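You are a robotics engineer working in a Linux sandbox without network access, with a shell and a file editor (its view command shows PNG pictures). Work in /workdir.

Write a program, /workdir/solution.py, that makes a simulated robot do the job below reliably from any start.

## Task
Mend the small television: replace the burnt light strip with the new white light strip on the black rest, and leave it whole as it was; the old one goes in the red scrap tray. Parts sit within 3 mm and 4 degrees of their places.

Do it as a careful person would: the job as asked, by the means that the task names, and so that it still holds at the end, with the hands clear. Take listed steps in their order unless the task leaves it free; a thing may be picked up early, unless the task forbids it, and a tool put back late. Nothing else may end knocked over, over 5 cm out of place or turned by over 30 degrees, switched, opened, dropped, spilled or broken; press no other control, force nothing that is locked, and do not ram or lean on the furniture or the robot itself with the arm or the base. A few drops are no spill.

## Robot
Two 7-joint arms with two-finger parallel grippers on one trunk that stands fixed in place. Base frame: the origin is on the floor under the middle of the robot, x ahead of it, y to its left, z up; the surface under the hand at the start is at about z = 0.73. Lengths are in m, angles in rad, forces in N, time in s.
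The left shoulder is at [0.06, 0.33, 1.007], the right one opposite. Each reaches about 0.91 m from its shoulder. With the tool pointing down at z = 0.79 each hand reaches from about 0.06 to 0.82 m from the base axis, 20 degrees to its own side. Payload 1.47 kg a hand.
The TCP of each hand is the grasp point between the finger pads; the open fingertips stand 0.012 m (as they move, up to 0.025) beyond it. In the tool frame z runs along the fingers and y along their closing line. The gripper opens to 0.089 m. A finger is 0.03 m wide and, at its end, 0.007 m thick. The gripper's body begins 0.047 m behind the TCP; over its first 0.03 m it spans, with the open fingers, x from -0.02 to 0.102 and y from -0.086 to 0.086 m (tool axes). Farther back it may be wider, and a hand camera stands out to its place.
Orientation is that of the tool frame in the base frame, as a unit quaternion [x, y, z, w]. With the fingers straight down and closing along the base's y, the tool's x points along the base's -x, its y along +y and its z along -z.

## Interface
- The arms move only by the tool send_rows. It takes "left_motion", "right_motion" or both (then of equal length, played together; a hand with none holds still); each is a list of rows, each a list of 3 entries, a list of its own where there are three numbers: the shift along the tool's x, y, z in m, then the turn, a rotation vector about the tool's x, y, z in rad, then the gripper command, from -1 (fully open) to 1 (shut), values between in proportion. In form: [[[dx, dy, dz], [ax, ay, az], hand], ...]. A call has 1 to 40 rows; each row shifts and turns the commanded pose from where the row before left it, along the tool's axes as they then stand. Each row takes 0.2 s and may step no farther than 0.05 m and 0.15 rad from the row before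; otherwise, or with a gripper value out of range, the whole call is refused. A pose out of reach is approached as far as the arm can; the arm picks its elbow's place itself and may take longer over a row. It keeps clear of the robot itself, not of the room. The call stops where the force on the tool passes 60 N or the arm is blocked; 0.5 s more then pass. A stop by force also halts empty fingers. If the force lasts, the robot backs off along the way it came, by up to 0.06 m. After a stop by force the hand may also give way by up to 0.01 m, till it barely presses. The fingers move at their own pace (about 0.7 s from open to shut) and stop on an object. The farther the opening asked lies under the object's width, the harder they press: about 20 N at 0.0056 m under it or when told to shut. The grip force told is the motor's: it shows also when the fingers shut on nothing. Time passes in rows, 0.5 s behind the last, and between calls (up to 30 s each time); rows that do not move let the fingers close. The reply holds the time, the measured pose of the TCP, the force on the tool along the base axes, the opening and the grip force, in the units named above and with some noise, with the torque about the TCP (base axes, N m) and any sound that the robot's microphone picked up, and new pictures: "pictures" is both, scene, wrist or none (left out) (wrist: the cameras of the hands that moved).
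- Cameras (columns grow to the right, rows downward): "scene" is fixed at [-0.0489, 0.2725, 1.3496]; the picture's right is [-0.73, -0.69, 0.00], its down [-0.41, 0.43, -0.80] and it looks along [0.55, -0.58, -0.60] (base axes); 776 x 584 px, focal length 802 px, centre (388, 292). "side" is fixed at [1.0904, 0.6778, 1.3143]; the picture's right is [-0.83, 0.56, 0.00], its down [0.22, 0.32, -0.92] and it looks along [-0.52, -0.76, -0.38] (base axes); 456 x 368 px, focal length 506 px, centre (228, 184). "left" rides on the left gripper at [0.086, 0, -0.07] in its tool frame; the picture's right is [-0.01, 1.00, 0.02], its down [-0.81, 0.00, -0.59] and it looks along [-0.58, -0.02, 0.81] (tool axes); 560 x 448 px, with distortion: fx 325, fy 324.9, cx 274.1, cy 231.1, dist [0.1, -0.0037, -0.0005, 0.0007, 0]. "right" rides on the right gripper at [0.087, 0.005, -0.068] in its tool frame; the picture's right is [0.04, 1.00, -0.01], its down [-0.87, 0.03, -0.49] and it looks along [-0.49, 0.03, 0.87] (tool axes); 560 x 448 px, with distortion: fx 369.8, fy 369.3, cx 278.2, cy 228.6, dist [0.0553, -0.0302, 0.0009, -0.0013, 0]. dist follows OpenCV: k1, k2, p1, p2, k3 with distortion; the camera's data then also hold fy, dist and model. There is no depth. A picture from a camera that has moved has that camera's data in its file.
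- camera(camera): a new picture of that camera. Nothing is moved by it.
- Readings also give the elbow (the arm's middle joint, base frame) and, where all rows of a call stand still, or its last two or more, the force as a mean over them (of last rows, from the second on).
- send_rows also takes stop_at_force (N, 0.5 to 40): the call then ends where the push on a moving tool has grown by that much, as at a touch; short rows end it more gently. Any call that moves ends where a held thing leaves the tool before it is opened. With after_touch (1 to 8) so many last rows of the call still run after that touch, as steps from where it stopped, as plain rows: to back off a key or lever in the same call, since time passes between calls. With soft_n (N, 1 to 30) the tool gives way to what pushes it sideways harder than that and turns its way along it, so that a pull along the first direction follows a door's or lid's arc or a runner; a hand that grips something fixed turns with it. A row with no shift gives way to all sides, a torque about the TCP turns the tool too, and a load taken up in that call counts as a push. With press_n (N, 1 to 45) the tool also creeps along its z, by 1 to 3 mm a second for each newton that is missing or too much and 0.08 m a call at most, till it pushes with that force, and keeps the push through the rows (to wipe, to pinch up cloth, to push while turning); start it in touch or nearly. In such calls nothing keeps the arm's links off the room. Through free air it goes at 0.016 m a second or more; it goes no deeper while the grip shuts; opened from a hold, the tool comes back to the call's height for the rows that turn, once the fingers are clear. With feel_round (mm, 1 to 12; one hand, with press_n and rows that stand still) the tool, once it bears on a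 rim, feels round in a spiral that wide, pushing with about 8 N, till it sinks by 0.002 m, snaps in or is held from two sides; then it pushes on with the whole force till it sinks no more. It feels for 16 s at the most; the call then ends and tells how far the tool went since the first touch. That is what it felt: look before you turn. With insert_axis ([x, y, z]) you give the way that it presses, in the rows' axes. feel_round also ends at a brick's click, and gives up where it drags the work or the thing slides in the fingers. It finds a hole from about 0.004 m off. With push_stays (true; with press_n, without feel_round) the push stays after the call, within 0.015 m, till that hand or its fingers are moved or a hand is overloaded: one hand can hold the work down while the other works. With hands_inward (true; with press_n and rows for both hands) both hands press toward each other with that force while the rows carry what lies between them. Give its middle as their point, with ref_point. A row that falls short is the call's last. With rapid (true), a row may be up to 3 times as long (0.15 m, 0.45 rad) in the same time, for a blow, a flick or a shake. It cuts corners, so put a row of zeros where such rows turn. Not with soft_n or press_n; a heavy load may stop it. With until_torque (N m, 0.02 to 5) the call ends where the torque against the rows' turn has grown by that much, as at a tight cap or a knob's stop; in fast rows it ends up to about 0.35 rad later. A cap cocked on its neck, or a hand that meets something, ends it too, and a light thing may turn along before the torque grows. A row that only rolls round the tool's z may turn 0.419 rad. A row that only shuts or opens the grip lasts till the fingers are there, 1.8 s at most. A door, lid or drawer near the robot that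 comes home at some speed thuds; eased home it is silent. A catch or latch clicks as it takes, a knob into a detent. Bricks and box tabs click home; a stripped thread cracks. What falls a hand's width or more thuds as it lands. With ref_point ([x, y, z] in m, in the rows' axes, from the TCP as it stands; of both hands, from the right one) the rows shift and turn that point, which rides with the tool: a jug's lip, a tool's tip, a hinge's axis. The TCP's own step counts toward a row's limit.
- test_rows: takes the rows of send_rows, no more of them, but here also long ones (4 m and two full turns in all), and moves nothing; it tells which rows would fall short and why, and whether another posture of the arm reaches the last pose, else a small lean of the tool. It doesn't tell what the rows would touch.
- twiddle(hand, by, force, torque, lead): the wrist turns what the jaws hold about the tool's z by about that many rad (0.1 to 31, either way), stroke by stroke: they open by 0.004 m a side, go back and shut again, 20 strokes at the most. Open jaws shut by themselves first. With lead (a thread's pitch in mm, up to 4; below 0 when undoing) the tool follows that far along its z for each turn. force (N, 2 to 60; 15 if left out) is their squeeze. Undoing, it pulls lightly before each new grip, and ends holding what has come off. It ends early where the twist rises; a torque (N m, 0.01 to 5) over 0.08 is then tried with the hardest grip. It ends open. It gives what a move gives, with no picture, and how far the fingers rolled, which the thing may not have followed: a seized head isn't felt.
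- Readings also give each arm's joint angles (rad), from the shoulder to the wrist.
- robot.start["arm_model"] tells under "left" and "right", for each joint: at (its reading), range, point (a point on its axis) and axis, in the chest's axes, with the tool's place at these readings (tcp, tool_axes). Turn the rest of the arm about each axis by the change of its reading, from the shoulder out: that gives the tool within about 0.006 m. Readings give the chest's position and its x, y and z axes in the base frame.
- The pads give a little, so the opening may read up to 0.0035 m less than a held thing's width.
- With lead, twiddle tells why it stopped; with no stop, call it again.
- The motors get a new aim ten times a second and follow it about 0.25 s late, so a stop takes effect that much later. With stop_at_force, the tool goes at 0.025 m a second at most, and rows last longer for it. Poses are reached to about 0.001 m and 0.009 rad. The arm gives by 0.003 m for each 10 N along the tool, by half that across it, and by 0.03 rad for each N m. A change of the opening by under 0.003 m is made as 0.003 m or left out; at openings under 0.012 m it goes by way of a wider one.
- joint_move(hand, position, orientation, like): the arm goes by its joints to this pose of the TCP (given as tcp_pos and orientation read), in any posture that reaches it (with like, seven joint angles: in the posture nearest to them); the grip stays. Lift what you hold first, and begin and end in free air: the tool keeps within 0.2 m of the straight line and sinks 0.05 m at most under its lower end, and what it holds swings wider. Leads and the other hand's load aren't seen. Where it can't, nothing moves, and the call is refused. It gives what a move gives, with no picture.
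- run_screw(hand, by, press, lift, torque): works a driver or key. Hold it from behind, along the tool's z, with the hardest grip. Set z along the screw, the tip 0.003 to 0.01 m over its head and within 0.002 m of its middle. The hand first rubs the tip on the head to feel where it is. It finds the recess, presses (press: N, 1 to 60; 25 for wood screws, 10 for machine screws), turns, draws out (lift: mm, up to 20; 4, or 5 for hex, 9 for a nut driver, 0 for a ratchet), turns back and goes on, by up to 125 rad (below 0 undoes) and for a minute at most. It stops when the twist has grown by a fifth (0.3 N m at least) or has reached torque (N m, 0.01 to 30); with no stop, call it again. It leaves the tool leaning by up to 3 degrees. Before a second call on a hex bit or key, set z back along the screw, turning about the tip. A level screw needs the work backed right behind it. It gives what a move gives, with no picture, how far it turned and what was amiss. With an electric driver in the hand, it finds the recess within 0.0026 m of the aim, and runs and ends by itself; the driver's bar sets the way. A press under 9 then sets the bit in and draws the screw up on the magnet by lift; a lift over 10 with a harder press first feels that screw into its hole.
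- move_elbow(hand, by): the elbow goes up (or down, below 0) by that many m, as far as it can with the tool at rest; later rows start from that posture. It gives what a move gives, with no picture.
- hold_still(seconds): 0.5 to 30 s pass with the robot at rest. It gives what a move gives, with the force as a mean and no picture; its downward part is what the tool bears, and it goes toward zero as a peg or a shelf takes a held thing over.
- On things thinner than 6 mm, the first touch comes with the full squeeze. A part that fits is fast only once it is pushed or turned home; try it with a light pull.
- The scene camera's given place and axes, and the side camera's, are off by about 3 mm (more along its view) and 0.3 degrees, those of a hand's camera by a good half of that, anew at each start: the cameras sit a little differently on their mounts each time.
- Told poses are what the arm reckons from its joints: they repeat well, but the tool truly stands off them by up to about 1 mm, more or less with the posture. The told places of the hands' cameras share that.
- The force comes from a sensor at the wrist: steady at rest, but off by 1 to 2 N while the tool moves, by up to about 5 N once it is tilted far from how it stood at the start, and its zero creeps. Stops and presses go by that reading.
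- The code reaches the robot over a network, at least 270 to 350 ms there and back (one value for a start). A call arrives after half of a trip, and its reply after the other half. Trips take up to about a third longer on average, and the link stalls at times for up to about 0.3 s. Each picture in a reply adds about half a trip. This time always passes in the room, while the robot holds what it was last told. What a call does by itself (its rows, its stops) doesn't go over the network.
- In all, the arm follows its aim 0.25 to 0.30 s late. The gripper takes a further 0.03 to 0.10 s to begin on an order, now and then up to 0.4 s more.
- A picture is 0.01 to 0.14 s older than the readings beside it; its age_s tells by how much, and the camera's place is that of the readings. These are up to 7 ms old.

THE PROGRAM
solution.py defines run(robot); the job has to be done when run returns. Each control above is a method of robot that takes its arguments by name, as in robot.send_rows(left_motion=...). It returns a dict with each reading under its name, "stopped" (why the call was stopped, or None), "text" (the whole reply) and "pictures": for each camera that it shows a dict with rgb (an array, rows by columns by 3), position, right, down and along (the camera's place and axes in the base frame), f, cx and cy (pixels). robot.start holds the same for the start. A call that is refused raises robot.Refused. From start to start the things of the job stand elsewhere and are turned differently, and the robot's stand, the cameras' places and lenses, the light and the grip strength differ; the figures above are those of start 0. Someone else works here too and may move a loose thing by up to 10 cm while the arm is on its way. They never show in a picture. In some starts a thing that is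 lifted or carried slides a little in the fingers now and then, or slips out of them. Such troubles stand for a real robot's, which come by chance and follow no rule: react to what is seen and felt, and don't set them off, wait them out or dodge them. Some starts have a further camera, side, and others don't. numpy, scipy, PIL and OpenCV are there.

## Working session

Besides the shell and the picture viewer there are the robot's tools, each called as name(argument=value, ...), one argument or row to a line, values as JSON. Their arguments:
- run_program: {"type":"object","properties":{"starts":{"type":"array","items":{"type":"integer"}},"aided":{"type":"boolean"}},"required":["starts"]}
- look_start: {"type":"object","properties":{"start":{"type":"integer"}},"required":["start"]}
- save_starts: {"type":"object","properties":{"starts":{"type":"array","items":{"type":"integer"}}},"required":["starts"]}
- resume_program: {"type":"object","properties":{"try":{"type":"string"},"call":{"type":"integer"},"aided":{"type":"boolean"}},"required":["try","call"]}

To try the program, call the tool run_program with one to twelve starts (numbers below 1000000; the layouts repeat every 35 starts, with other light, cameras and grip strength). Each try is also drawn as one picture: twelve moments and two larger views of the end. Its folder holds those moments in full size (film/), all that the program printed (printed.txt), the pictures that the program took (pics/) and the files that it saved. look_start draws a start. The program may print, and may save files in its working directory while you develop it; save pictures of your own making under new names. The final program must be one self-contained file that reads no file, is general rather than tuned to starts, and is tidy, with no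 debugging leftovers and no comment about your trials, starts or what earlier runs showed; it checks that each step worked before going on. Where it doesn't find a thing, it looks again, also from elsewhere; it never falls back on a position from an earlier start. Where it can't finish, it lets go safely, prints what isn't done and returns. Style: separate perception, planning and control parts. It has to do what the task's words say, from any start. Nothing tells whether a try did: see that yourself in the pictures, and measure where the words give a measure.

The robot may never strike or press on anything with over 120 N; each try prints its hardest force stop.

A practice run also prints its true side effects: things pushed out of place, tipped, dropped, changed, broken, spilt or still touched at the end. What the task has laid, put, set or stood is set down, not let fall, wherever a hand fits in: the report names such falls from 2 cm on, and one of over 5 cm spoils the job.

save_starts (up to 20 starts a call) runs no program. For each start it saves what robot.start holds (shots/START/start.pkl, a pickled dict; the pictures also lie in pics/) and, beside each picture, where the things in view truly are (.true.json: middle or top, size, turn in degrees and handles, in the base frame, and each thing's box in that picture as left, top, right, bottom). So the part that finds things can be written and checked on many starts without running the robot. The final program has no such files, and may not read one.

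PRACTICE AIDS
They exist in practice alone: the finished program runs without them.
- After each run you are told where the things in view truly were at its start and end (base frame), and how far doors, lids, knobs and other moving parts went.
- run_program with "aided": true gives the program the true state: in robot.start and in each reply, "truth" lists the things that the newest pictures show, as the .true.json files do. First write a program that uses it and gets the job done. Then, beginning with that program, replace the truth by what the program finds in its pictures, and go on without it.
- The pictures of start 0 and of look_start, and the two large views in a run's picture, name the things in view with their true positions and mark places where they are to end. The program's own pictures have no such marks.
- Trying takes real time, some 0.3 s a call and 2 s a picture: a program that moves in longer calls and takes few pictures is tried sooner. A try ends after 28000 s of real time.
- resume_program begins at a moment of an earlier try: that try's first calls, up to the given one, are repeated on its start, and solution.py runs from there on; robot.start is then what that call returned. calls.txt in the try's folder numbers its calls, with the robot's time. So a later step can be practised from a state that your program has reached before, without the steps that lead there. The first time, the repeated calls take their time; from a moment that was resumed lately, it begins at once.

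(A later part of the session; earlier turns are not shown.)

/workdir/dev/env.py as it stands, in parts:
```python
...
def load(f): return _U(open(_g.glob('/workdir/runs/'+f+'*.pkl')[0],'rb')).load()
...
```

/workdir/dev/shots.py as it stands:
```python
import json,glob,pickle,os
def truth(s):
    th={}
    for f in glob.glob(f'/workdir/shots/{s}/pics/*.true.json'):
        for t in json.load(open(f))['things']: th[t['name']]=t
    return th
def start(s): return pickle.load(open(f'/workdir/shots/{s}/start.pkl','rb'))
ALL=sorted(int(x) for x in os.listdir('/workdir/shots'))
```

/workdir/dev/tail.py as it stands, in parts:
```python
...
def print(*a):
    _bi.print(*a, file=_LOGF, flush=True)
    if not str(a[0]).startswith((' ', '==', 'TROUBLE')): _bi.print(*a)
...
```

```bash
cd /workdir && cat src/60_skills.py
```

```text
# =============================================================================
# Skills: each joins perception, planning and control, and raises Trouble if it didn't work
# =============================================================================

TWISTS = (0.12, -0.12) * 4 + (0,)    # they break a post's friction on its pin
FEELING_OFFSETS = 0.002 * np.array([(0, 0), (1, 0), (-1, 0), (0, 1), (0, -1), (1, 1), (-1, -1), (1, -1), (-1, 1), (0, 0)])


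@dataclass
class Hold:
    hand: str
    part: Part
    grip: np.ndarray    # the tool's pose in the part's frame


def required(result, complaint):
    if result is None:
        raise Trouble(complaint)
    return result


def lies_at(part, place):
    distance, angle = difference(part.pose, place)
    return distance < 0.005 and angle < 0.03


class Worker:
    def __init__(self, robot):
        self.hands = Hands(robot)
        self.planner = Planner(robot.start, self.hands)
        self.bench = self.hold = None

    def use(self, bench, views):
        self.bench = bench
        bench.map_mat(views)
        self.planner.use(bench)

    def idle_hands(self):
        return [hand for hand in HANDS if not (self.hold and self.hold.hand == hand)]

    # --- Going places ---

    def go(self, hand, *poses, step=0.035):
        if self.hands.move(hand, *poses, step=step):
            raise Trouble(f"the {hand} hand was stopped on its way")

    def travel(self, hand, target, opening=None, has_priority=True):
        """Bring an empty hand to a pose, over the parts and past the other arm."""
        opening = self.hands.asked_openings[hand] if opening is None else opening
        route = self.planner.route(hand, target, opening, self.planner.body(OTHER[hand]))
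        if route is None and has_priority and not self.hold:
            wished = required(self.planner.route(hand, target, opening), f"the {hand} hand has no way to its place")
            self.draw_back(OTHER[hand], wished.swept)
            route = self.planner.route(hand, target, opening, self.planner.body(OTHER[hand]))
        required(route, f"the {hand} hand has no free way")
        if difference(self.hands.aims[hand], route.leave)[0] > 0.005:
            self.go(hand, route.leave)
        self.hands.set_opening(hand, opening)
        if any(self.hands.swing(hand, *station) for station in route.stations):
            raise Trouble(f"the {hand} hand was stopped on its way")
        if max(difference(self.hands.aims[hand], target)) > 0.004:
            self.go(hand, target)

    def draw_back(self, hand, room):
        """Have an idle hand leave a room as best it can; whether it is clear of it."""
        if gap_between(room, self.planner.body(hand)) < ARM_GAP:
            pose = self.planner.waiting_pose(hand, room)
            if pose is not None:
                self.travel(hand, pose, has_priority=False)
        return gap_between(room, self.planner.body(hand)) >= ARM_GAP

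    def make_way(self, hand, swept):
        """Have an idle hand leave the room that the other arm is about to sweep."""
        if not self.draw_back(hand, swept):
            raise Trouble(f"the {hand} hand can't make way")

    # --- Looking ---

    def look(self, camera):
        view = self.hands.look(camera)
        for hand in HANDS:
            if hand != camera:
                view.hide_balls(self.planner.body(hand))
        return view

    def choose_view(self, points, hands=None, keep_out=NOTHING, unlike=()):
        """An idle hand, and a pose from which it can see these points."""
        if self.hold:
            keep_out = np.vstack([self.planner.body(self.hold.hand), keep_out])
        choice = self.planner.viewpoint(hands or self.idle_hands(), points, keep_out, unlike)
        return required(choice, "no camera can get a view")

    def look_from(self, hand, tool):
        self.travel(hand, tool)
        return self.look(hand)

    def view_of(self, points, **wishes):
        return self.look_from(*self.choose_view(points, **wishes))

    def freedom(self, part):
        if isinstance(part, (Post, Tray)):
            return LEVEL_AT_HEIGHT + ANY_SIZE * isinstance(part, Tray)
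        return LEVEL if part in self.bench.in_set and not isinstance(part, Panel) else ANY_POSE

    def track(self, part, view, partly=False, radius=0.03, leniency=0.05):
        """Update a part's pose if the view shows it at or near the place where it is thought to be."""
        sighting = best_sighting(part, [view], [part.pose], self.freedom(part), 0.006, leniency, partly)
        pose = sighting.pose if sighting else self.scan(part, [view], part.pose, radius)
        if pose is not None:
            self.bench.note(part, pose)
        return pose is not None

    def scan(self, part, views, near, radius, leniency=0.0):
        """Search pictures for a part within a radius; its pose, or None."""
        sighting = hunt(part, views, self.bench.guesses(part, views, near, radius), self.freedom(part), leniency)
        return sighting and facing(sighting.pose, near)

    def locate(self, part):
        """Find a part anew: round its last place from two sides, then all over the mat."""
        if isinstance(part, Post):
            return self.locate_post(part)
        last = self.bench.on_table(part, self.bench.case.pose) if part.pose is None else part.pose
        round_set = [self.bench.on_table(part, self.bench.case.pose @ shift(x, y))
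                     for x, y in ((-0.17, 0), (-0.15, -0.25), (-0.15, 0.25), (0.03, -0.28), (0.03, 0.3))]
        eyes = []
        for place in [last, last] + round_set:
            with contextlib.suppress(Trouble):
                view = self.view_of(part.corners(place, margin=0.07), unlike=eyes[-1:])
                near = pose_of(last[:3, :3], (*place[:2, 3], last[2, 3]))
                pose = self.scan(part, [view], near, 0.2 if eyes else 0.12, leniency=0.2)
                eyes.append(view.eye)
                if pose is not None:
                    pose = self.scan(part, [self.view_of(part.corners(pose, margin=0.02))], pose, 0.08)
                if pose is not None:
                    return self.bench.note(part, pose)
        raise Trouble(f"the {part.name} is nowhere to be seen")

    def locate_post(self, post):
        """Find a stray post in the case, and see from two sides how it lies."""
        def middle_in(view):
            guesses = self.bench.guesses(post, [view], post.pose, np.inf)
            nearest = min(guesses, key=lambda guess: difference(guess, post.pose)[0], default=None)
            if nearest is None:
                self.planner.vain_eyes.append(view.eye)
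            return apply(required(nearest, "the post is nowhere to be seen"), post.middle)

        self.bench.take_from_set(post)
        post.pose = level(middle_in(self.inspect(self.bench.case)) - post.middle, yaw_of(post.pose))
        hand, tool = self.choose_view(post.corners(margin=0.03))
        first = self.look_from(hand, tool)
        views = first, self.view_of(post.corners(margin=0.03), hands=[hand], unlike=[first.eye])
        post.pose = measure_post(post, views, [middle_in(view) for view in views])

    def inspect(self, part):
        """Have an idle hand see exactly where a part is; returns the view."""
        view = self.view_of(part.corners(margin=0.015))
        if not self.track(part, view):
            self.locate(part)
            view = self.view_of(part.corners(margin=0.015))
        return view

    # --- Taking parts ---

    def hover(self, part, choose, opening):
        """Bring a hand to just above a part and take a last look. `choose` gives the hand, its pose on the part
        and whatever else; it is asked again whenever the part turns out to lie elsewhere."""
        for leniency in (0.05, 0.1, 0.2, 0.3):
            choice = required(choose(), f"no hand can get at the {part.name}")
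            (hand, grip), planned = choice[:2], part.pose
            self.make_way(OTHER[hand], self.planner.bodies_at(hand, [planned @ grip, raised(planned @ grip, HOVER)], opening))
            self.travel(hand, raised(planned @ grip, HOVER), opening)
            self.hands.tare(hand)
            view, case = self.look(hand), self.bench.case
            if not isinstance(part, Panel) and case.covers(planned[:3, 3]) and not self.track(case, view):
                self.locate(case)
            elif not self.track(part, view, partly=True, leniency=leniency):
                self.locate(part)
            elif np.all(difference(planned, part.pose) < np.array([0.01, 0.1])):
                self.make_way(OTHER[hand], self.planner.bodies_at(hand, [part.pose @ grip], opening))
                return choice
        raise Trouble(f"the {part.name} doesn't show where it was seen before")

    def pick(self, part, choose):
        choice = self.hover(part, choose, open_width(part))
        self.grasp(part, *choice[:2])
        return choice

    def grasp(self, part, hand, grip):
        """Feel the way down to a grip from above it, and shut the fingers."""
        target = part.pose @ grip
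        is_panel = isinstance(part, Panel)    # its low frame needs the fingers right on its sheet
        deeper = 0.006 if is_panel else 0.001 * len(self.planner.tried_grips) * isinstance(part, Strip)
        self.planner.tried_grips.append(target)
        self.go(hand, raised(target, 0.018))
        if self.hands.touch(hand, raised(target, -deeper), force=2.5) or self.hands.load(hand) < -1.5:
            if self.hands.tool(hand)[2, 3] > target[2, 3] + 0.004:
                raise Trouble(f"something keeps the fingers from the {part.name}")
            self.go(hand, raised(target, self.hands.tool(hand)[2, 3] - target[2, 3] + 0.0015))
        self.hands.set_opening(hand, 0.0)
        self.hold = Hold(hand, part, grip)
        if not is_panel:
            self.hold.grip = inverse(part.pose) @ raised(target, self.hands.tool(hand)[2, 3] - target[2, 3])
        self.hands.heard()
        self.check_hold()

    def is_holding(self):
        return -0.004 < self.hands.opening(self.hold.hand) - self.hold.part.grip_width < 0.005

    def check_hold(self):
        """Bring the held part's pose up to date; if it isn't held, see where it lies."""
        hand, part, grip = vars(self.hold).values()
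        pose = self.hands.aims[hand] @ inverse(grip)
        if not self.is_holding():
            part.pose = self.bench.fallen(part, pose)
            self.release()
            self.locate(part)
            raise Trouble(f"the {part.name} isn't between the fingers")
        part.pose = pose

    def twist_off(self):
        """Draw the held post gently off its pin with quick twists to and fro. It is free once it has risen
        and pulls no more; else it is eased back and False is returned."""
        hand, post, grip = vars(self.hold).values()
        seated, start = post.pose, self.hands.aims[hand]
        for height in np.minimum(np.arange(0.005, 0.02, 0.001), 0.011):
            self.hands.strain({hand: [raised(seated, height) @ turn(Z, angle) @ grip for angle in TWISTS]})
            if self.hands.tool(hand)[2, 3] > start[2, 3] + 0.0045 and self.hands.load(hand) < 1.2:
                self.check_hold()
                self.bench.take_from_set(post)
                return True
        self.hands.strain({hand: [start]}, rows=6)
        return False

    def lift_off(self):
        """Raise the held screen off the case, its far side a little ahead and giving way to any sideways push first,
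        so that it doesn't wedge. If it pulls with much more than its weight, it is eased back and False is returned."""
        hand, screen, grip = vars(self.hold).values()
        start = self.hands.aims[hand]
        held_side = np.sign(grip[0, 3]) * screen.pose[:3, 0]
        aim = turn_about(screen.pose[:3, 3] + screen.half[0] * held_side, np.cross(Z, held_side), 0.035) @ start
        for stage in range(30):
            sideways = self.hands.force(hand)[:2]
            aim = shift(*0.0005 * sideways, 0.003 if np.linalg.norm(sideways) < 0.9 else 0.0008) @ aim
            self.hands.strain({hand: [aim]})
            if not self.is_holding() or aim[2, 3] > start[2, 3] + 0.029:
                break
            if stage >= 3 and self.hands.load(hand) > 5.5:
                self.hands.strain({hand: [start]}, rows=6)
                return False
        self.check_hold()
        return True

    def pry(self, prop, outward):
        """Draw the held corner of the screen up against the other hand's prop; whether the catch let go."""
        hand, screen, _ = vars(self.hold).values()
        helper, start = OTHER[hand], self.hands.aims[hand]
        waiting, near = (screen.pose @ pose for pose in approach_to(prop, outward))
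        outward, corner = screen.pose[:3, :3] @ outward, screen.pose[:3, :2] @ np.sign(prop[:2, 3])
        self.travel(helper, waiting, 0.0)
        try:
            self.go(helper, near, step=0.02)
            self.hands.touch(helper, shift(*-0.014 * outward) @ near, force=2.5, step=0.001)
            propped, up, down = self.hands.aims[helper], 0.006, 0.0
            for stage in range(20):
                squeeze = (0.0015 + 0.001 * stage) * outward
                peeled = turn(np.cross(corner, Z), 0.025 + 0.0015 * stage) @ start
                self.hands.strain({hand: [pose_of(peeled[:3, :3], start[:3, 3] + squeeze + up * Z)],
                                   helper: [shift(*-squeeze - down * Z) @ propped]}, rows=2 if stage else 4)
                rise, slid = self.hands.tool(hand)[2, 3] - start[2, 3], propped[2, 3] - self.hands.tool(helper)[2, 3]
                if "pop" in self.hands.heard():
                    return True
                if stage > 2 and rise > 0.004 and self.hands.load(hand) < 3.5:    # it was loose already
                    return self.hands.opening(hand) > screen.grip_width / 2
                # The corner is kept a little off the table, and the prop at the verge of sliding.
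                up += 0.001 + 0.7 * (0.0045 - rise)
                down += 0.0008 + 0.5 * (0.0004 * stage - slid)
            return False
        finally:
            risen = raised(start, max(0.002, self.hands.tool(hand)[2, 3] - start[2, 3]))
            self.hands.strain({hand: [risen], helper: [near]}, rows=5)
            self.hands.move(helper, waiting, step=0.02)

    # --- Moving and placing parts ---

    def move_held(self, *poses, step=0.025):
        """Move the held part through these poses."""
        hand, part, grip = vars(self.hold).values()
        self.make_way(OTHER[hand], self.planner.carry_room(hand, part, grip, list(poses)))
        self.bench.take_from_set(part)
        stopped = self.hands.move(hand, *(pose @ grip for pose in poses), step=step)
        self.check_hold()
        if stopped:
            raise Trouble(f"the {part.name} was stopped on its way")

    def carry(self, goal):
        """Bring the held part to just above a place."""
        part = self.hold.part
        self.move_held(raised(part.pose, 0.004), raised(part.pose, 0.01), *self.planner.carry_path(part, goal))

    def see(self, part, view, close_up=False):
        """Take a part's pose from a view; with a strip also that of the case, of which a close-up may show too little."""
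        if isinstance(part, Strip) and not self.track(self.bench.case, view, partly=True) and not close_up:
            raise Trouble("the case isn't where it was")
        if not self.track(part, view):
            self.planner.vain_eyes.append(view.eye)
            raise Trouble(f"the {part.name} doesn't show where it should be")

    def see_held(self, view, close_up=False):
        """Take from a view how the part sits in the fingers."""
        hand, part, _ = vars(self.hold).values()
        self.see(part, view, close_up)
        self.hold.grip = inverse(part.pose) @ self.hands.tool(hand)

    def lower(self, goal):
        """Lower the held part until it bears, and tell how far above the goal that is."""
        hand, part, grip = vars(self.hold).values()
        self.hands.touch(hand, raised(goal @ grip, -0.006))
        self.check_hold()
        return part.pose[2, 3] - goal[2, 3]

    def set_down(self, place):
        """Lay the held part down in a place and see that it lies there; returns the hand, which is then above it."""
        hand, part, _ = vars(self.hold).values()
        if not part.covers(place[:3, 3]) or tilt_of(part.pose) > 0.03:
            self.carry(place)
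        self.move_held(raised(place, max(0.012, part.pose[2, 3] - place[2, 3])), step=0.012)
        if self.lower(place) > 0.008:
            raise Trouble(f"something lies where the {part.name} is to go")
        part.pose = place
        self.release()
        if not self.track(part, self.look(hand), partly=True):
            self.inspect(part)
        if difference(part.pose, place)[0] > 0.02:
            raise Trouble(f"the {part.name} doesn't lie where it was put")
        return hand

    def stand_up(self, post, place):
        """Stand a toppled post in a place."""
        hand, grip, goal = required(self.planner.righting(post, place), "no hand can stand the post up again")
        self.make_way(OTHER[hand], self.planner.carry_room(hand, post, grip, [post.pose]))
        self.travel(hand, raised(post.pose @ grip, HOVER), open_width(post))
        self.hands.tare(hand)
        self.grasp(post, hand, grip)
        self.move_held(raised(post.pose, 0.025), raised(goal, 0.025), raised(goal, 0.008))
        self.lower(goal)
        self.release()
        self.locate(post)
        if tilt_of(post.pose) > 0.1:
            raise Trouble("the post doesn't stand")

    def feel_in(self, seat, entry, slack, camera=None):
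        """Lower the held part into a seat, given in the case's frame; whether it went in. It enters at the height `entry`,
        and is in once it bears lower than `slack`. A camera lines it up first; if it lands on top, it is tried a little aside."""
        case, part, misjudged = self.bench.case, self.hold.part, 0.0
        for offset in FEELING_OFFSETS:
            aim = seat @ shift(*offset)
            for gap in (0.007, 0.004) if camera else ():
                self.move_held(raised(case.pose @ aim, entry + gap), step=0.008)
                self.see_held(self.look(camera), close_up=True)
            self.move_held(raised(case.pose @ aim, entry + 0.003), step=0.005)
            short = self.lower(case.pose @ aim)
            if short < slack + misjudged:
                return True
            misjudged = np.clip(short - entry + 0.0002, misjudged, 0.001)    # landing on top tells the true height
            self.move_held(raised(part.pose, max(entry - short, 0) + 0.004), step=0.004)
        return False

    def insert(self, seat, entry, slack, camera):
        if not self.feel_in(seat, entry, slack, camera):
            raise Trouble(f"the {self.hold.part.name} doesn't go into its seat")

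    def leave_in_seat(self, seat, camera):
        """Let go of an inserted part, and see that it lies in its seat."""
        case, part = self.bench.case, self.hold.part
        self.release()
        self.see(part, self.look(camera))
        if not lies_at(part, case.pose @ seat):
            raise Trouble(f"the {part.name} doesn't lie in its seat")
        self.bench.put_in_set(part, seat)

    @contextlib.contextmanager
    def or_put_back(self):
        """If what is done with the held part fails, it goes back to where it lay."""
        origin = self.hold.part.pose
        try:
            yield
        except Trouble:
            if self.hold and (not isinstance(self.hold.part, Post) or self.twist_off()):
                self.set_down(origin)
            raise

    def press(self, hand, most_force, stroke):
        """Press down harder and harder, and ease off again; whether a catch was heard to take.
        `stroke` turns each deeper pose into the poses to go through."""
        start, clicked = self.hands.aims[hand], "snap" in self.hands.heard()
        for _ in range(30):
            if clicked or -self.hands.load(hand) > most_force or self.hands.tool(hand)[2, 3] < start[2, 3] - 0.007:
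                break
            self.hands.strain({hand: stroke(raised(self.hands.aims[hand], -0.002))})
            clicked = "snap" in self.hands.heard()
        self.hands.strain({hand: [raised(start, self.hands.tool(hand)[2, 3] - start[2, 3])]}, rows=3)
        return clicked

    def twist_on(self):
        """Work the held post onto its pin, giving way sideways, till it clicks."""
        hand, post, _ = vars(self.hold).values()

        def stroke(deeper):
            eased = shift(*0.0003 * self.hands.force(hand)[:2]) @ deeper
            return [turn_about(post.pose[:3, 3], Z, angle) @ eased for angle in TWISTS]
        clicked = self.press(hand, 35.0, stroke)
        self.check_hold()
        if not clicked:
            raise Trouble("the post doesn't click")

    def push_home(self, part, spot):
        """Press on a spot of a part with shut fingertips till it clicks."""
        hand, pose = self.hover(part, lambda: self.planner.fingertip_on(part, spot), 0.0)
        target = part.pose @ pose
        self.go(hand, raised(target, 0.014))
        self.hands.touch(hand, raised(target, -0.008))
        clicked = self.press(hand, 55.0, lambda deeper: [deeper])
        self.go(hand, raised(target, HOVER))
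        if not clicked:
            raise Trouble(f"the {part.name} doesn't click")

    def release(self):
        hand, part, _ = vars(self.hold).values()
        self.hold = None
        self.hands.set_opening(hand, open_width(part))
        self.go(hand, raised(self.hands.aims[hand], 0.02), raised(self.hands.aims[hand], HOVER))

    def let_go(self):
        """Set down whatever is held, right where it is."""
        if self.hold:
            with contextlib.suppress(Trouble):
                part = self.hold.part
                self.lower(raised(part.pose, self.bench.table - part.corners()[:, 2].min()))
                self.release()

    def stand_back(self):
        """Let go, and take both hands well away from the parts and from each other."""
        self.let_go()
        for hand in self.idle_hands() if self.bench else ():
            with contextlib.suppress(Trouble):
                self.travel(hand, self.planner.resting_pose(hand))
```

```bash
cd /workdir && cat src/70_job.py; cat dev/sub.py; cat dev/all.sh; cat dev/r.sh
```

```text
# =============================================================================
# The job
# =============================================================================

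ATTEMPTS = 5    # at each step


class Repair(Worker):
    """Each step can be begun again from wherever a failed attempt has left the parts."""

    def __init__(self, robot):
        super().__init__(robot)
        self.survey = [View(picture, self.hands.tool(name), FULL_OPENING, self.hands.mount_errors[name])
                       if name in HANDS else View(picture) for name, picture in robot.start["pictures"].items()]
        self.latched = True
        self.side = None    # of the burnt strip

    def steps(self):
        return [("find the television", self.find_set),
                ("find the new strip and the scrap tray", self.find_loose_parts),
                ("take off the screen", self.take_off_screen),
                ("take off the diffuser", self.take_off_diffuser),
                ("tell which strip is burnt", self.find_burnt_strip),
                ("pull the first post", functools.partial(self.pull_post, 1)),
                ("pull the second post", functools.partial(self.pull_post, -1)),
                ("put the burnt strip in the scrap tray", self.scrap_old_strip),
                ("fit the new strip", self.fit_new_strip),
                ("press on the first post", functools.partial(self.refit_post, 1)),
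                ("press on the second post", functools.partial(self.refit_post, -1)),
                ("put back the diffuser", self.refit_diffuser),
                ("put back the screen", self.refit_screen),
                ("click the screen home", self.click_screen)]

    # --- Surveying ---

    def find_set(self):
        sightings = [spot_screen(view, shift(0.55, 0, 0.79), 0.6) for view in self.survey]
        if not any(sightings):
            self.look_round()
            raise Trouble("no camera shows it")
        rough = max(filter(None, sightings), key=lambda sighting: sighting.support * sighting.share)
        self.use(Bench(rough.pose, rough.growth), self.survey)
        hand, tool = self.choose_view(self.bench.screen.corners(margin=0.04))
        views = [self.look_from(hand, tool)]
        aside = self.planner.sidestep(hand, self.bench.screen.corners(margin=0.015))
        if aside is not None:
            views.append(self.look_from(hand, aside))
        exact = measure_screen(views, rough.pose) if aside is not None else None
        if exact is None or exact.share < 0.92 - 0.05 * len(self.planner.vain_eyes):    # a lamp's glare can spoil an edge
            self.survey = views + [self.look("scene")]
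            self.planner.vain_eyes.append(views[0].eye)
            raise Trouble("it can't be measured from here")
        self.survey += views + [self.look("scene")]
        self.use(Bench(exact.pose, exact.growth), self.survey)

    def look_round(self):
        """Begin the survey afresh, with both hands a little higher and turned."""
        for hand in HANDS:
            unwinding = np.sign(self.hands.joints(hand)[6]) * SIDE[hand]
            self.hands.move(hand, raised(self.hands.aims[hand], 0.02) @ turn(Z, 0.8 * unwinding))
        self.survey = [self.look(camera) for camera in ("scene", *HANDS)]

    def find_loose_parts(self):
        bench = self.bench
        for part, rest_height in ((bench.new_strip, 0.012), (bench.tray, 0.0)):
            near = raised(bench.on_table(part, bench.case.pose @ shift(-0.1)), rest_height)
            for views in ([view for view in self.survey if view.tool is not None], self.survey[:1]):
                if part.pose is None:
                    part.pose = self.scan(part, views, near, 0.4, leniency=0.05)
            if part.pose is None:
                self.locate(part)

    # --- Taking apart ---

    def take_off_screen(self):
        bench, screen = self.bench, self.bench.screen
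        if self.latched:
            self.unlatch_screen()
        elif bench.diffuser.pose is not None:    # the screen may have dragged it along
            view = self.view_of(bench.diffuser.corners(margin=0.05))
            view.hide(screen.corners(margin=0.01))
            self.track(bench.diffuser, view, radius=0.08)
        for side in (1, -1):
            if not self.planner.parking(screen):
                beside = bench.on_table(screen, bench.case.pose @ shift(-0.05, side * 0.3))
                self.survey.append(self.view_of(screen.corners(beside, margin=0.04)))
                self.use(bench, self.survey)
        _, _, place = self.pick(screen, lambda: self.planner.parking(screen))
        if overlap(screen.corners(), bench.case.corners()):
            self.latched = not self.lift_off()
            if self.latched:
                raise Trouble("its catch still holds")
            bench.put_in_set(bench.diffuser, shift(z=bench.diffuser.seat_height))
        self.set_down(place)

    def unlatch_screen(self):
        screen = self.bench.screen
        hand, _, prop, outward = required(self.planner.pry(), "the hands can't get at it")
        self.travel(OTHER[hand], screen.pose @ approach_to(prop, outward)[0], 0.0)
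        _, _, prop, outward = self.pick(screen, self.planner.pry)
        self.latched = not self.pry(prop, outward)
        self.let_go()
        if self.latched:
            raise Trouble("its catch doesn't let go")

    def take_off_diffuser(self):
        diffuser, screen = self.bench.diffuser, self.bench.screen
        if not overlap(diffuser.corners(), screen.corners()):
            self.inspect(screen)
        _, _, place = self.pick(diffuser, lambda: self.planner.parking(diffuser))
        self.set_down(place)

    def find_burnt_strip(self):
        bench, case = self.bench, self.bench.case
        view = self.inspect(case)
        redness = {side: bench.old_strip.shade([view], case.pose @ case.seat(side), REDNESS) for side in (-1, 1)}
        self.side = max(redness, key=redness.get)
        if not redness[self.side] > redness[-self.side] + 0.1:
            self.planner.vain_eyes.append(view.eye)
            raise Trouble("both strips look alike from here")
        bench.put_in_set(bench.old_strip, case.seat(self.side))
        bench.put_in_set(case.strip, case.seat(-self.side))
        for (side, end), post in bench.posts.items():
            bench.put_in_set(post, case.pin(side, end))

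    def pull_post(self, end):
        case, post = self.bench.case, self.bench.posts[self.side, end]
        if tilt_of(post.pose) > 0.1:
            self.stand_up(post, case.pose @ case.lane(end))
        self.pick(post, lambda: self.planner.grip(post, case.pose @ case.lane(end)))
        if not self.twist_off():
            raise Trouble("it doesn't come off")
        hand = self.set_down(case.pose @ case.lane(end))
        if not self.track(case, self.look(hand)):    # the twisting may have turned it
            self.inspect(case)
        self.bench.put_in_set(post, inverse(case.pose) @ post.pose)

    def scrap_old_strip(self):
        strip, tray = self.bench.old_strip, self.bench.tray

        def place():
            return facing(raised(tray.pose, -tray.depth - strip.bottom), strip.pose)

        if self.is_scrapped():
            return
        hand, _ = self.pick(strip, lambda: self.planner.grip(strip, place()))
        self.bench.case.filled_seats = (-self.side,)
        self.carry(place())
        view = self.look(hand)
        view.hide(strip.corners(margin=0.003))
        if not self.track(tray, view, partly=True):
            self.locate(tray)
        self.set_down(place())
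        if not self.is_scrapped():
            raise Trouble("it doesn't lie in the tray")

    def is_scrapped(self):
        strip, tray = self.bench.old_strip, self.bench.tray
        self.inspect(tray)
        if strip not in self.bench.in_set:
            self.inspect(strip)
        return tray.covers(strip.corners()) and strip.corners()[:, 2].max() < tray.pose[2, 3] + 0.003

    # --- Putting together ---

    def fit_new_strip(self):
        strip, case = self.bench.new_strip, self.bench.case
        seat = case.seat(self.side)
        strip.pose = facing(strip.pose, case.pose)
        self.inspect(case)
        hand, _ = self.pick(strip, lambda: self.planner.grip(strip, case.pose @ seat))
        strip.outline_shows = False
        with self.or_put_back():
            self.carry(case.pose @ seat)
            self.see_held(self.look(hand))
            self.insert(seat, case.pin_height, slack=0.0025, camera=hand)
        self.leave_in_seat(seat, hand)
        case.filled_seats = (-1, 1)

    def refit_post(self, end):
        case, post = self.bench.case, self.bench.posts[self.side, end]
        pin = case.pin(self.side, end)
        if tilt_of(post.pose) > 0.1 or not post.covers((case.pose @ case.lane(end))[:3, 3]):
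            self.pull_post(end)
        self.pick(post, lambda: self.planner.grip(post, case.pose @ pin))
        with self.or_put_back():
            self.carry(case.pose @ pin)
            if not self.feel_in(pin, case.pin_height, slack=case.pin_height - 0.0012):
                self.lower(case.pose @ pin)    # a tight post resists from the very top of its pin
            self.twist_on()
        self.release()
        self.bench.put_in_set(post, pin)

    def refit_diffuser(self):
        diffuser = self.bench.diffuser
        if not self.is_seated(diffuser, or_else=self.take_off_diffuser):
            self.refit_panel(diffuser, self.bench.case, diffuser.seat_height, slack=0.003)

    def refit_screen(self):
        screen, diffuser = self.bench.screen, self.bench.diffuser
        if not self.is_seated(screen, or_else=self.take_off_screen):
            self.refit_panel(screen, diffuser, screen.seat_height - diffuser.seat_height, slack=0.004)

    def is_seated(self, panel, or_else):
        """Whether a panel lies in its seat. If it lies amiss on the case, `or_else` is done."""
        case, seat = self.bench.case, shift(z=panel.seat_height)
        if overlap(panel.corners(), case.corners()):
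            self.inspect(panel)
            if lies_at(panel, case.pose @ seat):
                self.bench.put_in_set(panel, seat)
                return True
            or_else()
        return False

    def refit_panel(self, panel, base, height, slack):
        """Lay a panel into its seat, at this height on a base. The other hand's camera sees first the base and then
        the held panel from one and the same pose, so that its errors drop out."""
        planned = raised(base.pose, height)
        hand, grip = required(self.planner.grip(panel, planned), f"no hand can get at the {panel.name}")
        self.travel(hand, raised(panel.pose @ grip, HOVER), open_width(panel))
        both = np.vstack([base.corners(margin=0.005), panel.corners(raised(planned, 0.025), margin=0.005)])
        carrying = self.planner.carry_room(hand, panel, grip, [planned, raised(planned, 0.03)])
        watcher, lookout = self.choose_view(both, [OTHER[hand]], carrying)
        view = self.look_from(watcher, lookout)
        self.planner.vain_eyes.append(view.eye)    # should this attempt fail
        if not self.track(base, view):
            self.locate(base)
        place = raised(level(base.pose[:3, 3], yaw_of(base.pose)), height)
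        if difference(place, planned)[0] > 0.012:
            raise Trouble(f"the {base.name} has been moved")
        seat = inverse(self.bench.case.pose) @ place
        self.pick(panel, lambda: self.planner.grip(panel, place, hands=[hand]))
        with self.or_put_back():
            self.carry(place)
            self.see_held(self.look_from(watcher, lookout))
            self.insert(seat, -panel.bottom - height, slack, watcher)
        self.leave_in_seat(seat, watcher)

    def click_screen(self):
        self.push_home(self.bench.screen, -self.bench.screen.depth * Z)


def run(robot):
    repair = Repair(robot)
    steps = repair.steps()
    for index, (name, step) in enumerate(steps):
        repair.planner.forget_attempts()
        for _ in range(ATTEMPTS):
            try:
                step()
                break
            except (Trouble, robot.Refused) as trouble:
                print(f"Couldn't {name}: {trouble}.")
                repair.stand_back()
        else:
            print("Not done:", "; ".join(name for name, _ in steps[index:]))
            return
    repair.stand_back()
def sub(f,a,b):
    f='/workdir/'+f
    s=open(f).read(); assert s.count(a)==1,(f,a,s.count(a)); open(f,'w').write(s.replace(a,b))

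G='src/10_geometry.py'; V='src/20_view.py'; T='src/30_parts.py'; F='src/35_finding.py'; P='src/40_planning.py'; C='src/50_control.py'; S='src/60_skills.py'; J='src/70_job.py'
def cut(f,a,b,new):
    s=open('/workdir/'+f).read(); i=s.index(a); j=s.index(b,i) if b else len(s); open('/workdir/'+f,'w').write(s[:i]+new+s[j:])
cd /workdir; export OMP_NUM_THREADS=1
python dev/plan.py $(seq 0 17) > /tmp/p0.txt 2>&1 & python dev/plan.py $(seq 18 34) > /tmp/p1.txt 2>&1; wait; cat /tmp/p0.txt /tmp/p1.txt > /tmp/p.txt
for d in /workdir/runs/$1_*; do echo "## $(basename $d) $(tail -1 $d/log.txt | cut -c1-150)"; grep -E "TROUBLE|MISSED|leant|REFUSED|thud|left the|slid|slip|crack|Traceback" $d/log.txt | cut -c1-${W:-190} | head -${N:-12}; grep "short" $d/log.txt | awk '{printf "%s %s, ", substr($2,1,3), $NF}'; echo; done
```

```bash
cd /workdir && cat dev/env.py; cat dev/plan.py; ls runs/048_start75* | head -50; grep -n -i -E "meet|short of|TROUBLE" runs/048_start75*/log.txt | cut -c1-400 | head -20
```

```text
import glob as _g,sys,pickle,time
for _f in sorted(_g.glob('/workdir/src/[1-9]*.py')): exec(compile(open(_f).read(),_f,'exec'))
sys.path.insert(0,'/workdir/dev')
import shots
np.set_printoptions(suppress=True,precision=4,linewidth=170)
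def tool_of(d,h): return pose_of(Rotation.from_quat(d[h+'_orientation']).as_matrix(),d[h+'_tcp_pos'])
_M={}
def mount(s,h):
    if (s,h) not in _M:
        d=shots.start(s); _M[s,h]=measure_mount_error([d['pictures'][h]],[tool_of(d,h)])[0]
    return _M[s,h]
def oldview(f,h='right',s=0):
    d=pickle.load(open('/workdir/runs/'+f+'.pkl','rb'))
    return View(d['pic'],tool_of(d['read'],h),d['read'][h+'_gripper_width'],mount(s,h))
def draw(v,part,pose,name,k=2):
    im=cv2.resize(v.rgb.astype(np.uint8)[:,:,::-1],None,fx=k,fy=k,interpolation=cv2.INTER_CUBIC)
    e=part.edges(apply(np.linalg.inv(pose),v.eye))
    for p in v.project(apply(pose,e.points)): cv2.circle(im,tuple(np.rint((p+0.5)*k-0.5).astype(int).tolist()),1,(0,0,255),-1)
    cv2.imwrite(name,im)
def rep(tag,s): print(tag,s.pose[:3,3],np.degrees([yaw_of(s.pose),s.pose[2,0],s.pose[2,1]]).round(2),round(s.growth,4),s.support,round(s.share,2))
class _U(pickle.Unpickler):
    def persistent_load(s,k): return None if k=='robot' else globals()[k]
def _setstate(s,d): s.__dict__.update(d); s.rgb=s.rgb.astype(np.float32)
View.__setstate__=_setstate
def load(f): return _U(open(_g.glob('/workdir/runs/'+f+'*.pkl')[0],'rb')).load()
TRUE={'screen':'silver-framed screen','diffuser':'white diffuser panel','case':'small television case','burnt strip':'burnt light strip','new strip':'white light strip','post':'blue support post','scrap tray':'red scrap tray'}
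def part_in(d,name,k=0): return [p for p in d['parts'] if p.name==name][k]
def true_pose(d,part):
    ts=[t for t in d['truth'] if t['name']==TRUE[part.name]]
    if not ts: return None
    t=min(ts,key=lambda t:np.linalg.norm(part.pose[:3,3]-t['centre']))
    return facing(level((*t['centre'][:2],t['centre'][2]-(part.top+part.bottom)/2),np.radians(t['yaw']+90)),part.pose)
def mont(ims,out,cols=3):
    while len(ims)%cols: ims.append(np.zeros_like(ims[0]))
    cv2.imwrite(out,np.vstack([np.hstack(ims[i:i+cols]) for i in range(0,len(ims),cols)]))
def pic(v,part=None,pose=None,k=1):
    im=cv2.resize(v.rgb.astype(np.uint8)[:,:,::-1],None,fx=k,fy=k,interpolation=cv2.INTER_CUBIC)
    if part is not None and pose is not None:
        e=part.edges(apply(np.linalg.inv(pose),v.eye))
        for p in v.project(apply(pose,e.points)): cv2.circle(im,tuple(np.rint((p+0.5)*k-0.5).astype(int).tolist()),1,(0,255,0),-1)
    return im
def picview(f,s,h=None,opening=0.0149):
    import json
    p=json.load(open('/workdir/runs/'+f+'.json')); p['rgb']=cv2.imread('/workdir/runs/'+f+'.png')[:,:,::-1]
    if h is None: return View(p)
    d=shots.start(s); m=inverse(tool_of(d,h))@View(d['pictures'][h]).camera
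    return View(p,View(p).camera@inverse(m),opening,mount(s,h))
def masked(v,part=None,pose=None):
    im=pic(v,part,pose); im[v.open_area==0]=im[v.open_area==0]*np.array([0.6,0.6,1.0]); return im
exec(open('/workdir/dev/env.py').read())
import os
class Fake:
    """kinematic robot, perfect perception"""
    class Refused(Exception): pass
    def __init__(s,n):
        s.start=shots.start(n); s.r=dict(s.start); s.arms={h:Arm(s.start,h) for h in HANDS}; s.t=0; s.n=0; s.log=[]; s.step=0
    def set(s,h,T,w=None):
        s.r[h+'_tcp_pos']=T[:3,3].tolist(); s.r[h+'_orientation']=Rotation.from_matrix(T[:3,:3]).as_quat().tolist()
        q=s.arms[h].posture(T)
        if q is not None: s.r[h+'_joint angles']=q.tolist()
        elif s.n>4: s.log.append('unreach%d'%s.step)
        if q is not None and s.R.planner.wall and np.max(s.arms[h].skeleton(q)[:,:2]@s.R.planner.wall[0])>s.R.planner.wall[1]+0.003: s.log.append('WALL')
        if w is not None: s.r[h+'_gripper_width']=w
        g=gap_between(*[s.arms[k].balls(np.array(s.r[k+'_joint angles']),s.r[k+'_gripper_width']) for k in HANDS])
        if g<(-0.02 if s.r['left_gripper_width']==s.r['right_gripper_width']==0.0128 else 0): s.log.append('gap%d %.3f'%(s.step,g))
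        s.n+=1
        return {**s.r,'stopped':None,'heard':'pop snap'}
    def send_rows(s,**kw):
        for h in HANDS:
            if h+'_motion' not in kw: continue
            T=tool_of(s.r,h)
            for d,a,g in kw[h+'_motion'][:-3 if 'stop_at_force' in kw and len(kw[h+'_motion'])>3 else None]:
                assert np.linalg.norm(d)<=0.05 and np.linalg.norm(a)<=0.15; T=T@shift(*d)@turn(a); s.t+=0.2
            s.t+=0.9
            rep=s.set(h,T,(1-g)/2*FULL_OPENING if g<1 else 0.0128)
        if 'stop_at_force' in kw and s.step==13: rep['stopped']='touch'
        return rep
    def joint_move(s,hand,position,orientation,like):
        s.t+=3; s.log.append('j'+hand[0]); return s.set(hand,pose_of(Rotation.from_quat(orientation).as_matrix(),position))
    def camera(s,camera):
        s.n+=1; s.log.append('c'+camera[0]); p=dict(s.start['pictures'][camera])
        if camera in HANDS:
            C=tool_of(s.r,camera)@inverse(tool_of(s.start,camera))@View(p).camera
            p.update(rgb=np.full_like(p['rgb'],100),right=C[:3,0],down=C[:3,1],along=C[:3,2],position=C[:3,3])
        return {'pictures':{camera:p}}
def trial(n,side,jit=0,verbose=False):
    global spot_screen,measure_screen
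    rng=np.random.default_rng(n*7+side+1+int(jit*1000))
    th=shots.truth(n); t=th['silver-framed screen']; S=t['size'][0]/0.2654
    P=level((*t['centre'][:2],t['foot_top_z'][1]),np.radians(t['yaw']+90))
    spot_screen=measure_screen=lambda *a:Sighting(P,S,100,1,True)
    f=Fake(n); R=Repair(f)
    def scan(part,*a,**k):
        t=th['red scrap tray' if isinstance(part,Tray) else 'white light strip']
        return facing(level((*t['centre'][:2],t['centre'][2]-(part.top+part.bottom)/2),np.radians(t['yaw']+90)),P)
    R.scan=scan; R.track=lambda *a,**k:True
    Strip.shade=lambda s,v,pose,c: float(side*(inverse(R.bench.case.pose)@pose)[0,3]>0)
    hover=R.hover
    def hover2(part,*a):
        c=hover(part,*a); hand,grip=c[:2]
        f.log.append('[%s %d/%d]'%(hand[0].upper(),np.degrees(yaw_of(grip)).round(),np.degrees(np.arcsin(grip[2,0])).round())); return c
    R.hover=hover2
    vo=R.choose_view
    def vo2(points,*a,**k):
        h,T=vo(points,*a,**k); d=(T@R.hands.mounts[h])[:3,3]-points.mean(0)
        fb=finger_balls(R.hands.opening(h)); fb[:,:3]=apply(T,fb[:,:3])
        if a: f.log.append('W%.2f/%d/%.2f'%(np.linalg.norm(d),np.degrees(np.arccos(unit(d)[2])),hidden_share(d+points.mean(0),rim_of(points),np.vstack([a[1],fb]))))
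        return h,T
    R.choose_view=vo2; f.R=R
    out=[]; t0=time.process_time()
    import io,contextlib
    for name,step in R.steps():
        try:
            with contextlib.redirect_stdout(io.StringIO()): step()
        except Trouble as e: f.log.append('TROUBLE %s: %s'%(name,e)); break
        if name=='take off the screen':
            q=inverse(R.bench.case.pose)@R.bench.screen.pose; f.log.append('park(%.2f %.2f %d)'%(*q[:2,3],np.degrees(yaw_of(q))))
        f.log.append('|'); f.step+=1
    print(n,side,'n%d t%d cpu%d'%(f.n,f.t,time.process_time()-t0),' '.join(x for x in f.log if verbose or x[0] not in 'c|j'),flush=True)
    return R
if __name__=='__main__':
    for n in ([int(x) for x in sys.argv[1:]] or range(35)): trial(n,int(os.environ.get('SIDE',1)))
calls.txt
film
film.png
log.txt
pics
printed.txt
solution.py
state1_5.pkl
state2_5.pkl
state3_49.pkl
state4_66.pkl
state5_69.pkl
state6_84.pkl
state7_99.pkl
state8_120.pkl
state8_125.pkl
state8_130.pkl
state8_135.pkl
state8_140.pkl
v002.pkl
v004.pkl
v005.pkl
v010.pkl
v028.pkl
v049.pkl
v052.pkl
v056.pkl
v066.pkl
v069.pkl
v073.pkl
v083.pkl
v084.pkl
v086.pkl
v098.pkl
v099.pkl
v101.pkl
v103.pkl
v109.pkl
v114.pkl
v118.pkl
v120.pkl
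v122.pkl
v127.pkl
v132.pkl
v137.pkl
v142.pkl
175:  123 send_ l2 t267 p[0.2846, -0.215, 0.8427] F[0.8, -0.4, -0.3] w0.0299 q3=-0.02 q7=1.91 ['left hand out of reach, approached as far as the arm can: row 2 (row 2: the arm would meet the other arm; short by 0.031 m and 0.0 rad)']
176:TROUBLE fit the new strip -> the left hand was stopped on its way
178:  124 send_ l1 t268 p[0.2847, -0.2148, 0.8437] F[0.7, -0.3, -0.4] w0.0299 q3=-0.01 q7=1.90 ['left hand out of reach, approached as far as the arm can: row 1 (row 1: the arm would meet the other arm; short by 0.029 m and 0.0 rad)']
184:  128 send_ l1 t276 p[0.2846, -0.2149, 0.8436] F[0.8, -0.4, -0.1] w0.0299 q3=-0.01 q7=1.90 ['left hand out of reach, approached as far as the arm can: row 1 (row 1: the arm would meet the other arm; short by 0.029 m and 0.0 rad)']
185:TROUBLE fit the new strip -> the left hand was stopped on its way
187:  129 send_ l1 t277 p[0.2846, -0.2149, 0.8436] F[0.7, -0.2, -0.2] w0.0299 q3=-0.01 q7=1.90 ['left hand out of reach, approached as far as the arm can: row 1 (row 1: the arm would meet the other arm; short by 0.03 m and 0.0 rad)']
193:  133 send_ l1 t286 p[0.2846, -0.2149, 0.8436] F[0.7, -0.1, -0.3] w0.0299 q3=-0.01 q7=1.90 ['left hand out of reach, approached as far as the arm can: row 1 (row 1: the arm would meet the other arm; short by 0.03 m and 0.0 rad)']
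194:TROUBLE fit the new strip -> the left hand was stopped on its way
196:  134 send_ l1 t287 p[0.2846, -0.2149, 0.8436] F[0.6, 0.0, -0.3] w0.0299 q3=-0.01 q7=1.90 ['left hand out of reach, approached as far as the arm can: row 1 (row 1: the arm would meet the other arm; short by 0.03 m and 0.0 rad)']
202:  138 send_ l1 t295 p[0.2847, -0.2148, 0.8436] F[0.9, -0.3, -0.3] w0.0299 q3=-0.01 q7=1.90 ['left hand out of reach, approached as far as the arm can: row 1 (row 1: the arm would meet the other arm; short by 0.03 m and 0.0 rad)']
203:TROUBLE fit the new strip -> the left hand was stopped on its way
205:  139 send_ l1 t296 p[0.2847, -0.2148, 0.8436] F[1.1, -0.3, -0.3] w0.0299 q3=-0.01 q7=1.90 ['left hand out of reach, approached as far as the arm can: row 1 (row 1: the arm would meet the other arm; short by 0.03 m and 0.0 rad)']
211:  143 send_ l1 t304 p[0.2847, -0.2148, 0.8436] F[0.8, -0.2, -0.4] w0.0299 q3=-0.01 q7=1.90 ['left hand out of reach, approached as far as the arm can: row 1 (row 1: the arm would meet the other arm; short by 0.03 m and 0.0 rad)']
212:TROUBLE fit the new strip -> the left hand was stopped on its way
214:  144 send_ l1 t306 p[0.2847, -0.2147, 0.8436] F[0.9, -0.4, -0.3] w0.0299 q3=-0.01 q7=1.90 ['left hand out of reach, approached as far as the arm can: row 1 (row 1: the arm would meet the other arm; short by 0.03 m and 0.0 rad)']
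```

```bash
cd /workdir && grep -l -i "would meet" runs/*/log.txt | head -30; grep -h -o -i "would meet[^.;]*" runs/*/log.txt | sort | uniq -c
```

```text
runs/041_start31/log.txt
runs/048_start75/log.txt
     10 would meet the other arm
      4 would meet the robot's body
```

```bash
cd /workdir && cat > /tmp/a.py <<'E'
exec(open('/workdir/dev/env.py').read())
R=load('048_start75/state8_125')
print(type(R))
if isinstance(R,dict): print(R.keys())
E
python /tmp/a.py; sed -n 1,200p build.py; ls dev
```

```text
<class '__main__.Repair'>
"""build.py [final] | [resume RUN STEP [CALL]] [stop STEP] [extra FILE]"""
import sys,glob,re
a=sys.argv[1:]
s='\n\n\n'.join(open(f).read().strip('\n') for f in sorted(glob.glob('/workdir/src/*.py')))+'\n'
if 'final' not in a:
    res=None
    if 'resume' in a:
        i=a.index('resume'); run,step=a[i+1],int(a[i+2])
        call=int(a[i+3]) if len(a)>i+3 and a[i+3].isdigit() else min(int(re.findall(r'_(\d+)\.pkl',f)[0]) for f in glob.glob(f'/workdir/runs/{run}/state{step}_*.pkl'))
        res=(run,step,call); print(res)
    if 'extra' in a: s+=open(a[a.index('extra')+1]).read()
    s+=f"\nDROPS,NDROPS={(eval(a[a.index('drops')+1]),int(a[a.index('drops')+2])) if 'drops' in a else (None,0)}"
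    s+=f"\nRESUME={res}\nSTOP={int(a[a.index('stop')+1]) if 'stop' in a else None}\n"+open('/workdir/dev/tail.py').read()
open('/workdir/solution.py','w').write(s)
all.sh
ba.py
casebench.py
env.py
fingers.py
kin0.py
lib0.py
lost.py
lostset.py
meas.py
mk.py
mont.py
ortho.py
park.py
plan.py
pop_head.py
pop_head2.py
pop_head3.py
pop_head4.py
r.sh
rel.py
shots.py
striph.py
sub.py
t.py
tail.py
watch.py
x.py
```

```bash
cd /workdir && grep -n -B6 -A3 "would meet" runs/041_start31/log.txt | cut -c1-260 | head -50; sed -n 160,176p runs/048_start75/log.txt | cut -c1-220
```

```text
131-  83 look left
132-     MISSED screen [0.472  0.3341 0.7638] [10.3  0.8 -1.4] size 0.9234 n172 0.88 moved [  1.1   1.9 -10.1] ERR [  4.3 -26.2   6.4] 0.3
133-  84 joint l t192 p[0.6066, 0.3864, 1.1127] F[0.2, -0.1, -0.1] w0.0301 q3=-0.04 q7=0.28 
134-  85 look left
135-     MISSED screen [0.4326 0.3647 0.7964] [-80.   -2.8   2.6] size 0.9234 n88 0.29 moved [ 4.4 -0.6  7.4] ERR [-35.    5.5  39. ] 90.0
136-   REFUSED joint_move it found no way there; nothing moved
137:  86 send_ r14 t199 p[0.1624, 0.0573, 0.9707] F[0.1, 0.0, -0.3] w0.0000 q3=0.93 q7=2.18 ["right hand out of reach, approached as far as the arm can: row 14 (row 14: the arm would meet the robot's body; short by 0.011 m and 0.017 rad)"]
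138-  87 send_ r5 t201 p[0.2308, -0.0774, 0.9893] F[0.2, 0.3, 0.0] w0.0000 q3=0.71 q7=2.11 
139-  88 look right
140-     MISSED screen [ 0.4486 -0.2768  0.8147] [13.2 -0.1 -1.4] size 0.9234 n124 0.48 moved [-37.6  71.2  56.5] ERR [ -19.3 -637.1   57.3] 3.2
--
160-  100 look left
161-     MISSED screen [0.472  0.3339 0.7638] [10.3  0.8 -1.4] size 0.9234 n171 0.87 moved [  1.1   1.7 -10.1] ERR [  4.2 -26.4   6.5] 0.3
162-  101 joint l t236 p[0.6063, 0.3871, 1.1128] F[-0.2, -0.1, -0.4] w0.0301 q3=-0.03 q7=0.28 
163-  102 look left
164-     MISSED screen [0.5064 0.3846 0.7642] [-79.2   0.   -0.8] size 0.9234 n61 0.31 moved [ -7.5   0.6 -11. ] ERR [38.2 24.6  6.8] -89.2
165-   REFUSED joint_move it found no way there; nothing moved
166:  103 send_ r14 t243 p[0.1621, 0.058, 0.9713] F[0.1, -0.1, -0.1] w0.0000 q3=0.93 q7=2.18 ["right hand out of reach, approached as far as the arm can: row 14 (row 14: the arm would meet the robot's body; short by 0.011 m and 0.017 rad)"]
167-  104 send_ r5 t246 p[0.2314, -0.0772, 0.988] F[0.1, 0.3, -0.1] w0.0000 q3=0.70 q7=2.12 
168-  105 look right
169-     MISSED screen [ 0.4675 -0.3137  0.7864] [13.4 -0.1 -0.4] size 0.9234 n106 0.46 moved [-18.7  34.3  28.2] ERR [  -0.5 -673.8   29. ] 3.4
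--
189-  117 look left
190-     MISSED screen [0.4721 0.3342 0.764 ] [10.3  0.9 -1.4] size 0.9234 n169 0.86 moved [  1.2   2.  -10. ] ERR [  4.3 -26.1   6.6] 0.3
191-  118 joint l t280 p[0.6066, 0.3864, 1.1126] F[0.1, -0.4, -0.1] w0.0301 q3=-0.02 q7=0.29 
192-  119 look left
193-     MISSED screen [0.5124 0.3838 0.774 ] [-79.3  -0.    0.4] size 0.9234 n62 0.32 moved [-6.2  0.5 -9.6] ERR [44.5 23.9 16.6] -89.3
194-   REFUSED joint_move it found no way there; nothing moved
195:  120 send_ r14 t287 p[0.1627, 0.0574, 0.9716] F[-0.2, 0.0, 0.2] w0.0000 q3=0.92 q7=2.18 ["right hand out of reach, approached as far as the arm can: row 14 (row 14: the arm would meet the robot's body; short by 0.011 m and 0.017 rad)"]
196-  121 send_ r5 t290 p[0.2309, -0.077, 0.9887] F[-0.3, 0.2, 0.0] w0.0000 q3=0.71 q7=2.12 
197-  122 look right
198-     MISSED screen [ 0.4672 -0.3125  0.7874] [13.6  0.1 -0.2] size 0.9234 n110 0.49 moved [  49.3 -241.7   29.2] ERR [  -0.8 -672.5   30. ] 3.6
--
218-  134 look left
219-     MISSED screen [0.4721 0.334  0.7639] [10.2  0.8 -1.4] size 0.9234 n173 0.89 moved [  1.3   1.8 -10.1] ERR [  4.4 -26.3   6.5] 0.2
220-  135 joint l t325 p[0.6066, 0.3861, 1.1133] F[0.0, -0.5, -0.5] w0.0301 q3=-0.03 q7=0.28 
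221-  136 look left
222-     MISSED screen [0.5205 0.384  0.7829] [-79.2   0.2  -0.4] size 0.9234 n60 0.30 moved [-0.3  0.1 -0.8] ERR [52.4 23.9 25.5] -89.2
223-   REFUSED joint_move it found no way there; nothing moved
224:  137 send_ r14 t332 p[0.1625, 0.0572, 0.971] F[-0.2, 0.0, 0.0] w0.0000 q3=0.93 q7=2.18 ["right hand out of reach, approached as far as the arm can: row 14 (row 14: the arm would meet the robot's body; short by 0.011 m and 0.017 rad)"]
225-  138 send_ r5 t334 p[0.2306, -0.0766, 0.9892] F[-0.1, 0.2, -0.3] w0.0000 q3=0.70 q7=2.11 
226-  139 look right
227-     MISSED screen [ 0.4502 -0.2784  0.8107] [12.9 -0.5 -2.4] size 0.9234 n122 0.44 moved [  29.9 -208.1   52.5] ERR [ -17.8 -639.    53.3] 2.9
  113 send_ l3 t249 p[0.339, -0.2496, 0.8169] F[-0.1, 0.3, -0.1] w0.0299 q3=0.13 q7=-0.59 
  114 look left
     saw burnt strip [ 0.3389 -0.2499  0.7317] [-11.1   0.    0.2] size 1.0365 n56 1.00 moved [-0.1 -0.3  0.9] ERR [ 0.9  1.1 -0.4] -0.1
  115 send_ l2 t253 p[0.3388, -0.249, 0.869] F[-0.1, 0.1, -0.4] w0.0299 q3=0.14 q7=-0.59 
  116 joint l t257 p[0.2764, -0.2088, 0.8736] F[0.8, -0.4, 0.1] w0.0299 q3=0.00 q7=1.83 
  117 send_ l1 t258 p[0.2766, -0.209, 0.8618] F[0.6, -0.7, -0.3] w0.0299 q3=-0.01 q7=1.86 
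  118 look left
     saw scrap tray [ 0.3385 -0.2486  0.7474] [-11.4  -0.    0. ] size 1.0422 n110 1.00 moved [-0.6  0.9  0. ] ERR [ 0.5  0.4 -1. ] 0.6
  119 send_ l2 t261 p[0.2848, -0.2146, 0.8118] F[0.7, -0.3, -0.2] w0.0299 q3=-0.04 q7=2.00 
  120 look left
     saw burnt strip [ 0.3378 -0.251   0.7313] [-11.1  -0.1   0.1] size 1.0365 n56 1.00 moved [-1.2 -1.1 -0.3] ERR [-0.2  0.  -0.7] -0.1
== step 8 fit the new strip: call 120 t261 cpu 27
  121 joint r t264 p[0.6052, -0.0763, 0.945] F[0.4, 0.0, -0.2] w0.0307 q3=0.02 q7=-2.42 
  122 look right
     saw case [ 0.5741 -0.0446  0.7652] [-12.5   0.    0. ] size 1.0365 n150 1.00 moved [-0.7 -1.8  0.3] ERR [0.1 0.4 0.5] 0.5
  123 send_ l2 t267 p[0.2846, -0.215, 0.8427] F[0.8, -0.4, -0.3] w0.0299 q3=-0.02 q7=1.91 ['left hand out of reach, approached as far as the arm can: row 2 (row 2: the arm would meet the other arm; short by 0.031 m and 0
TROUBLE fit the new strip -> the left hand was stopped on its way
```

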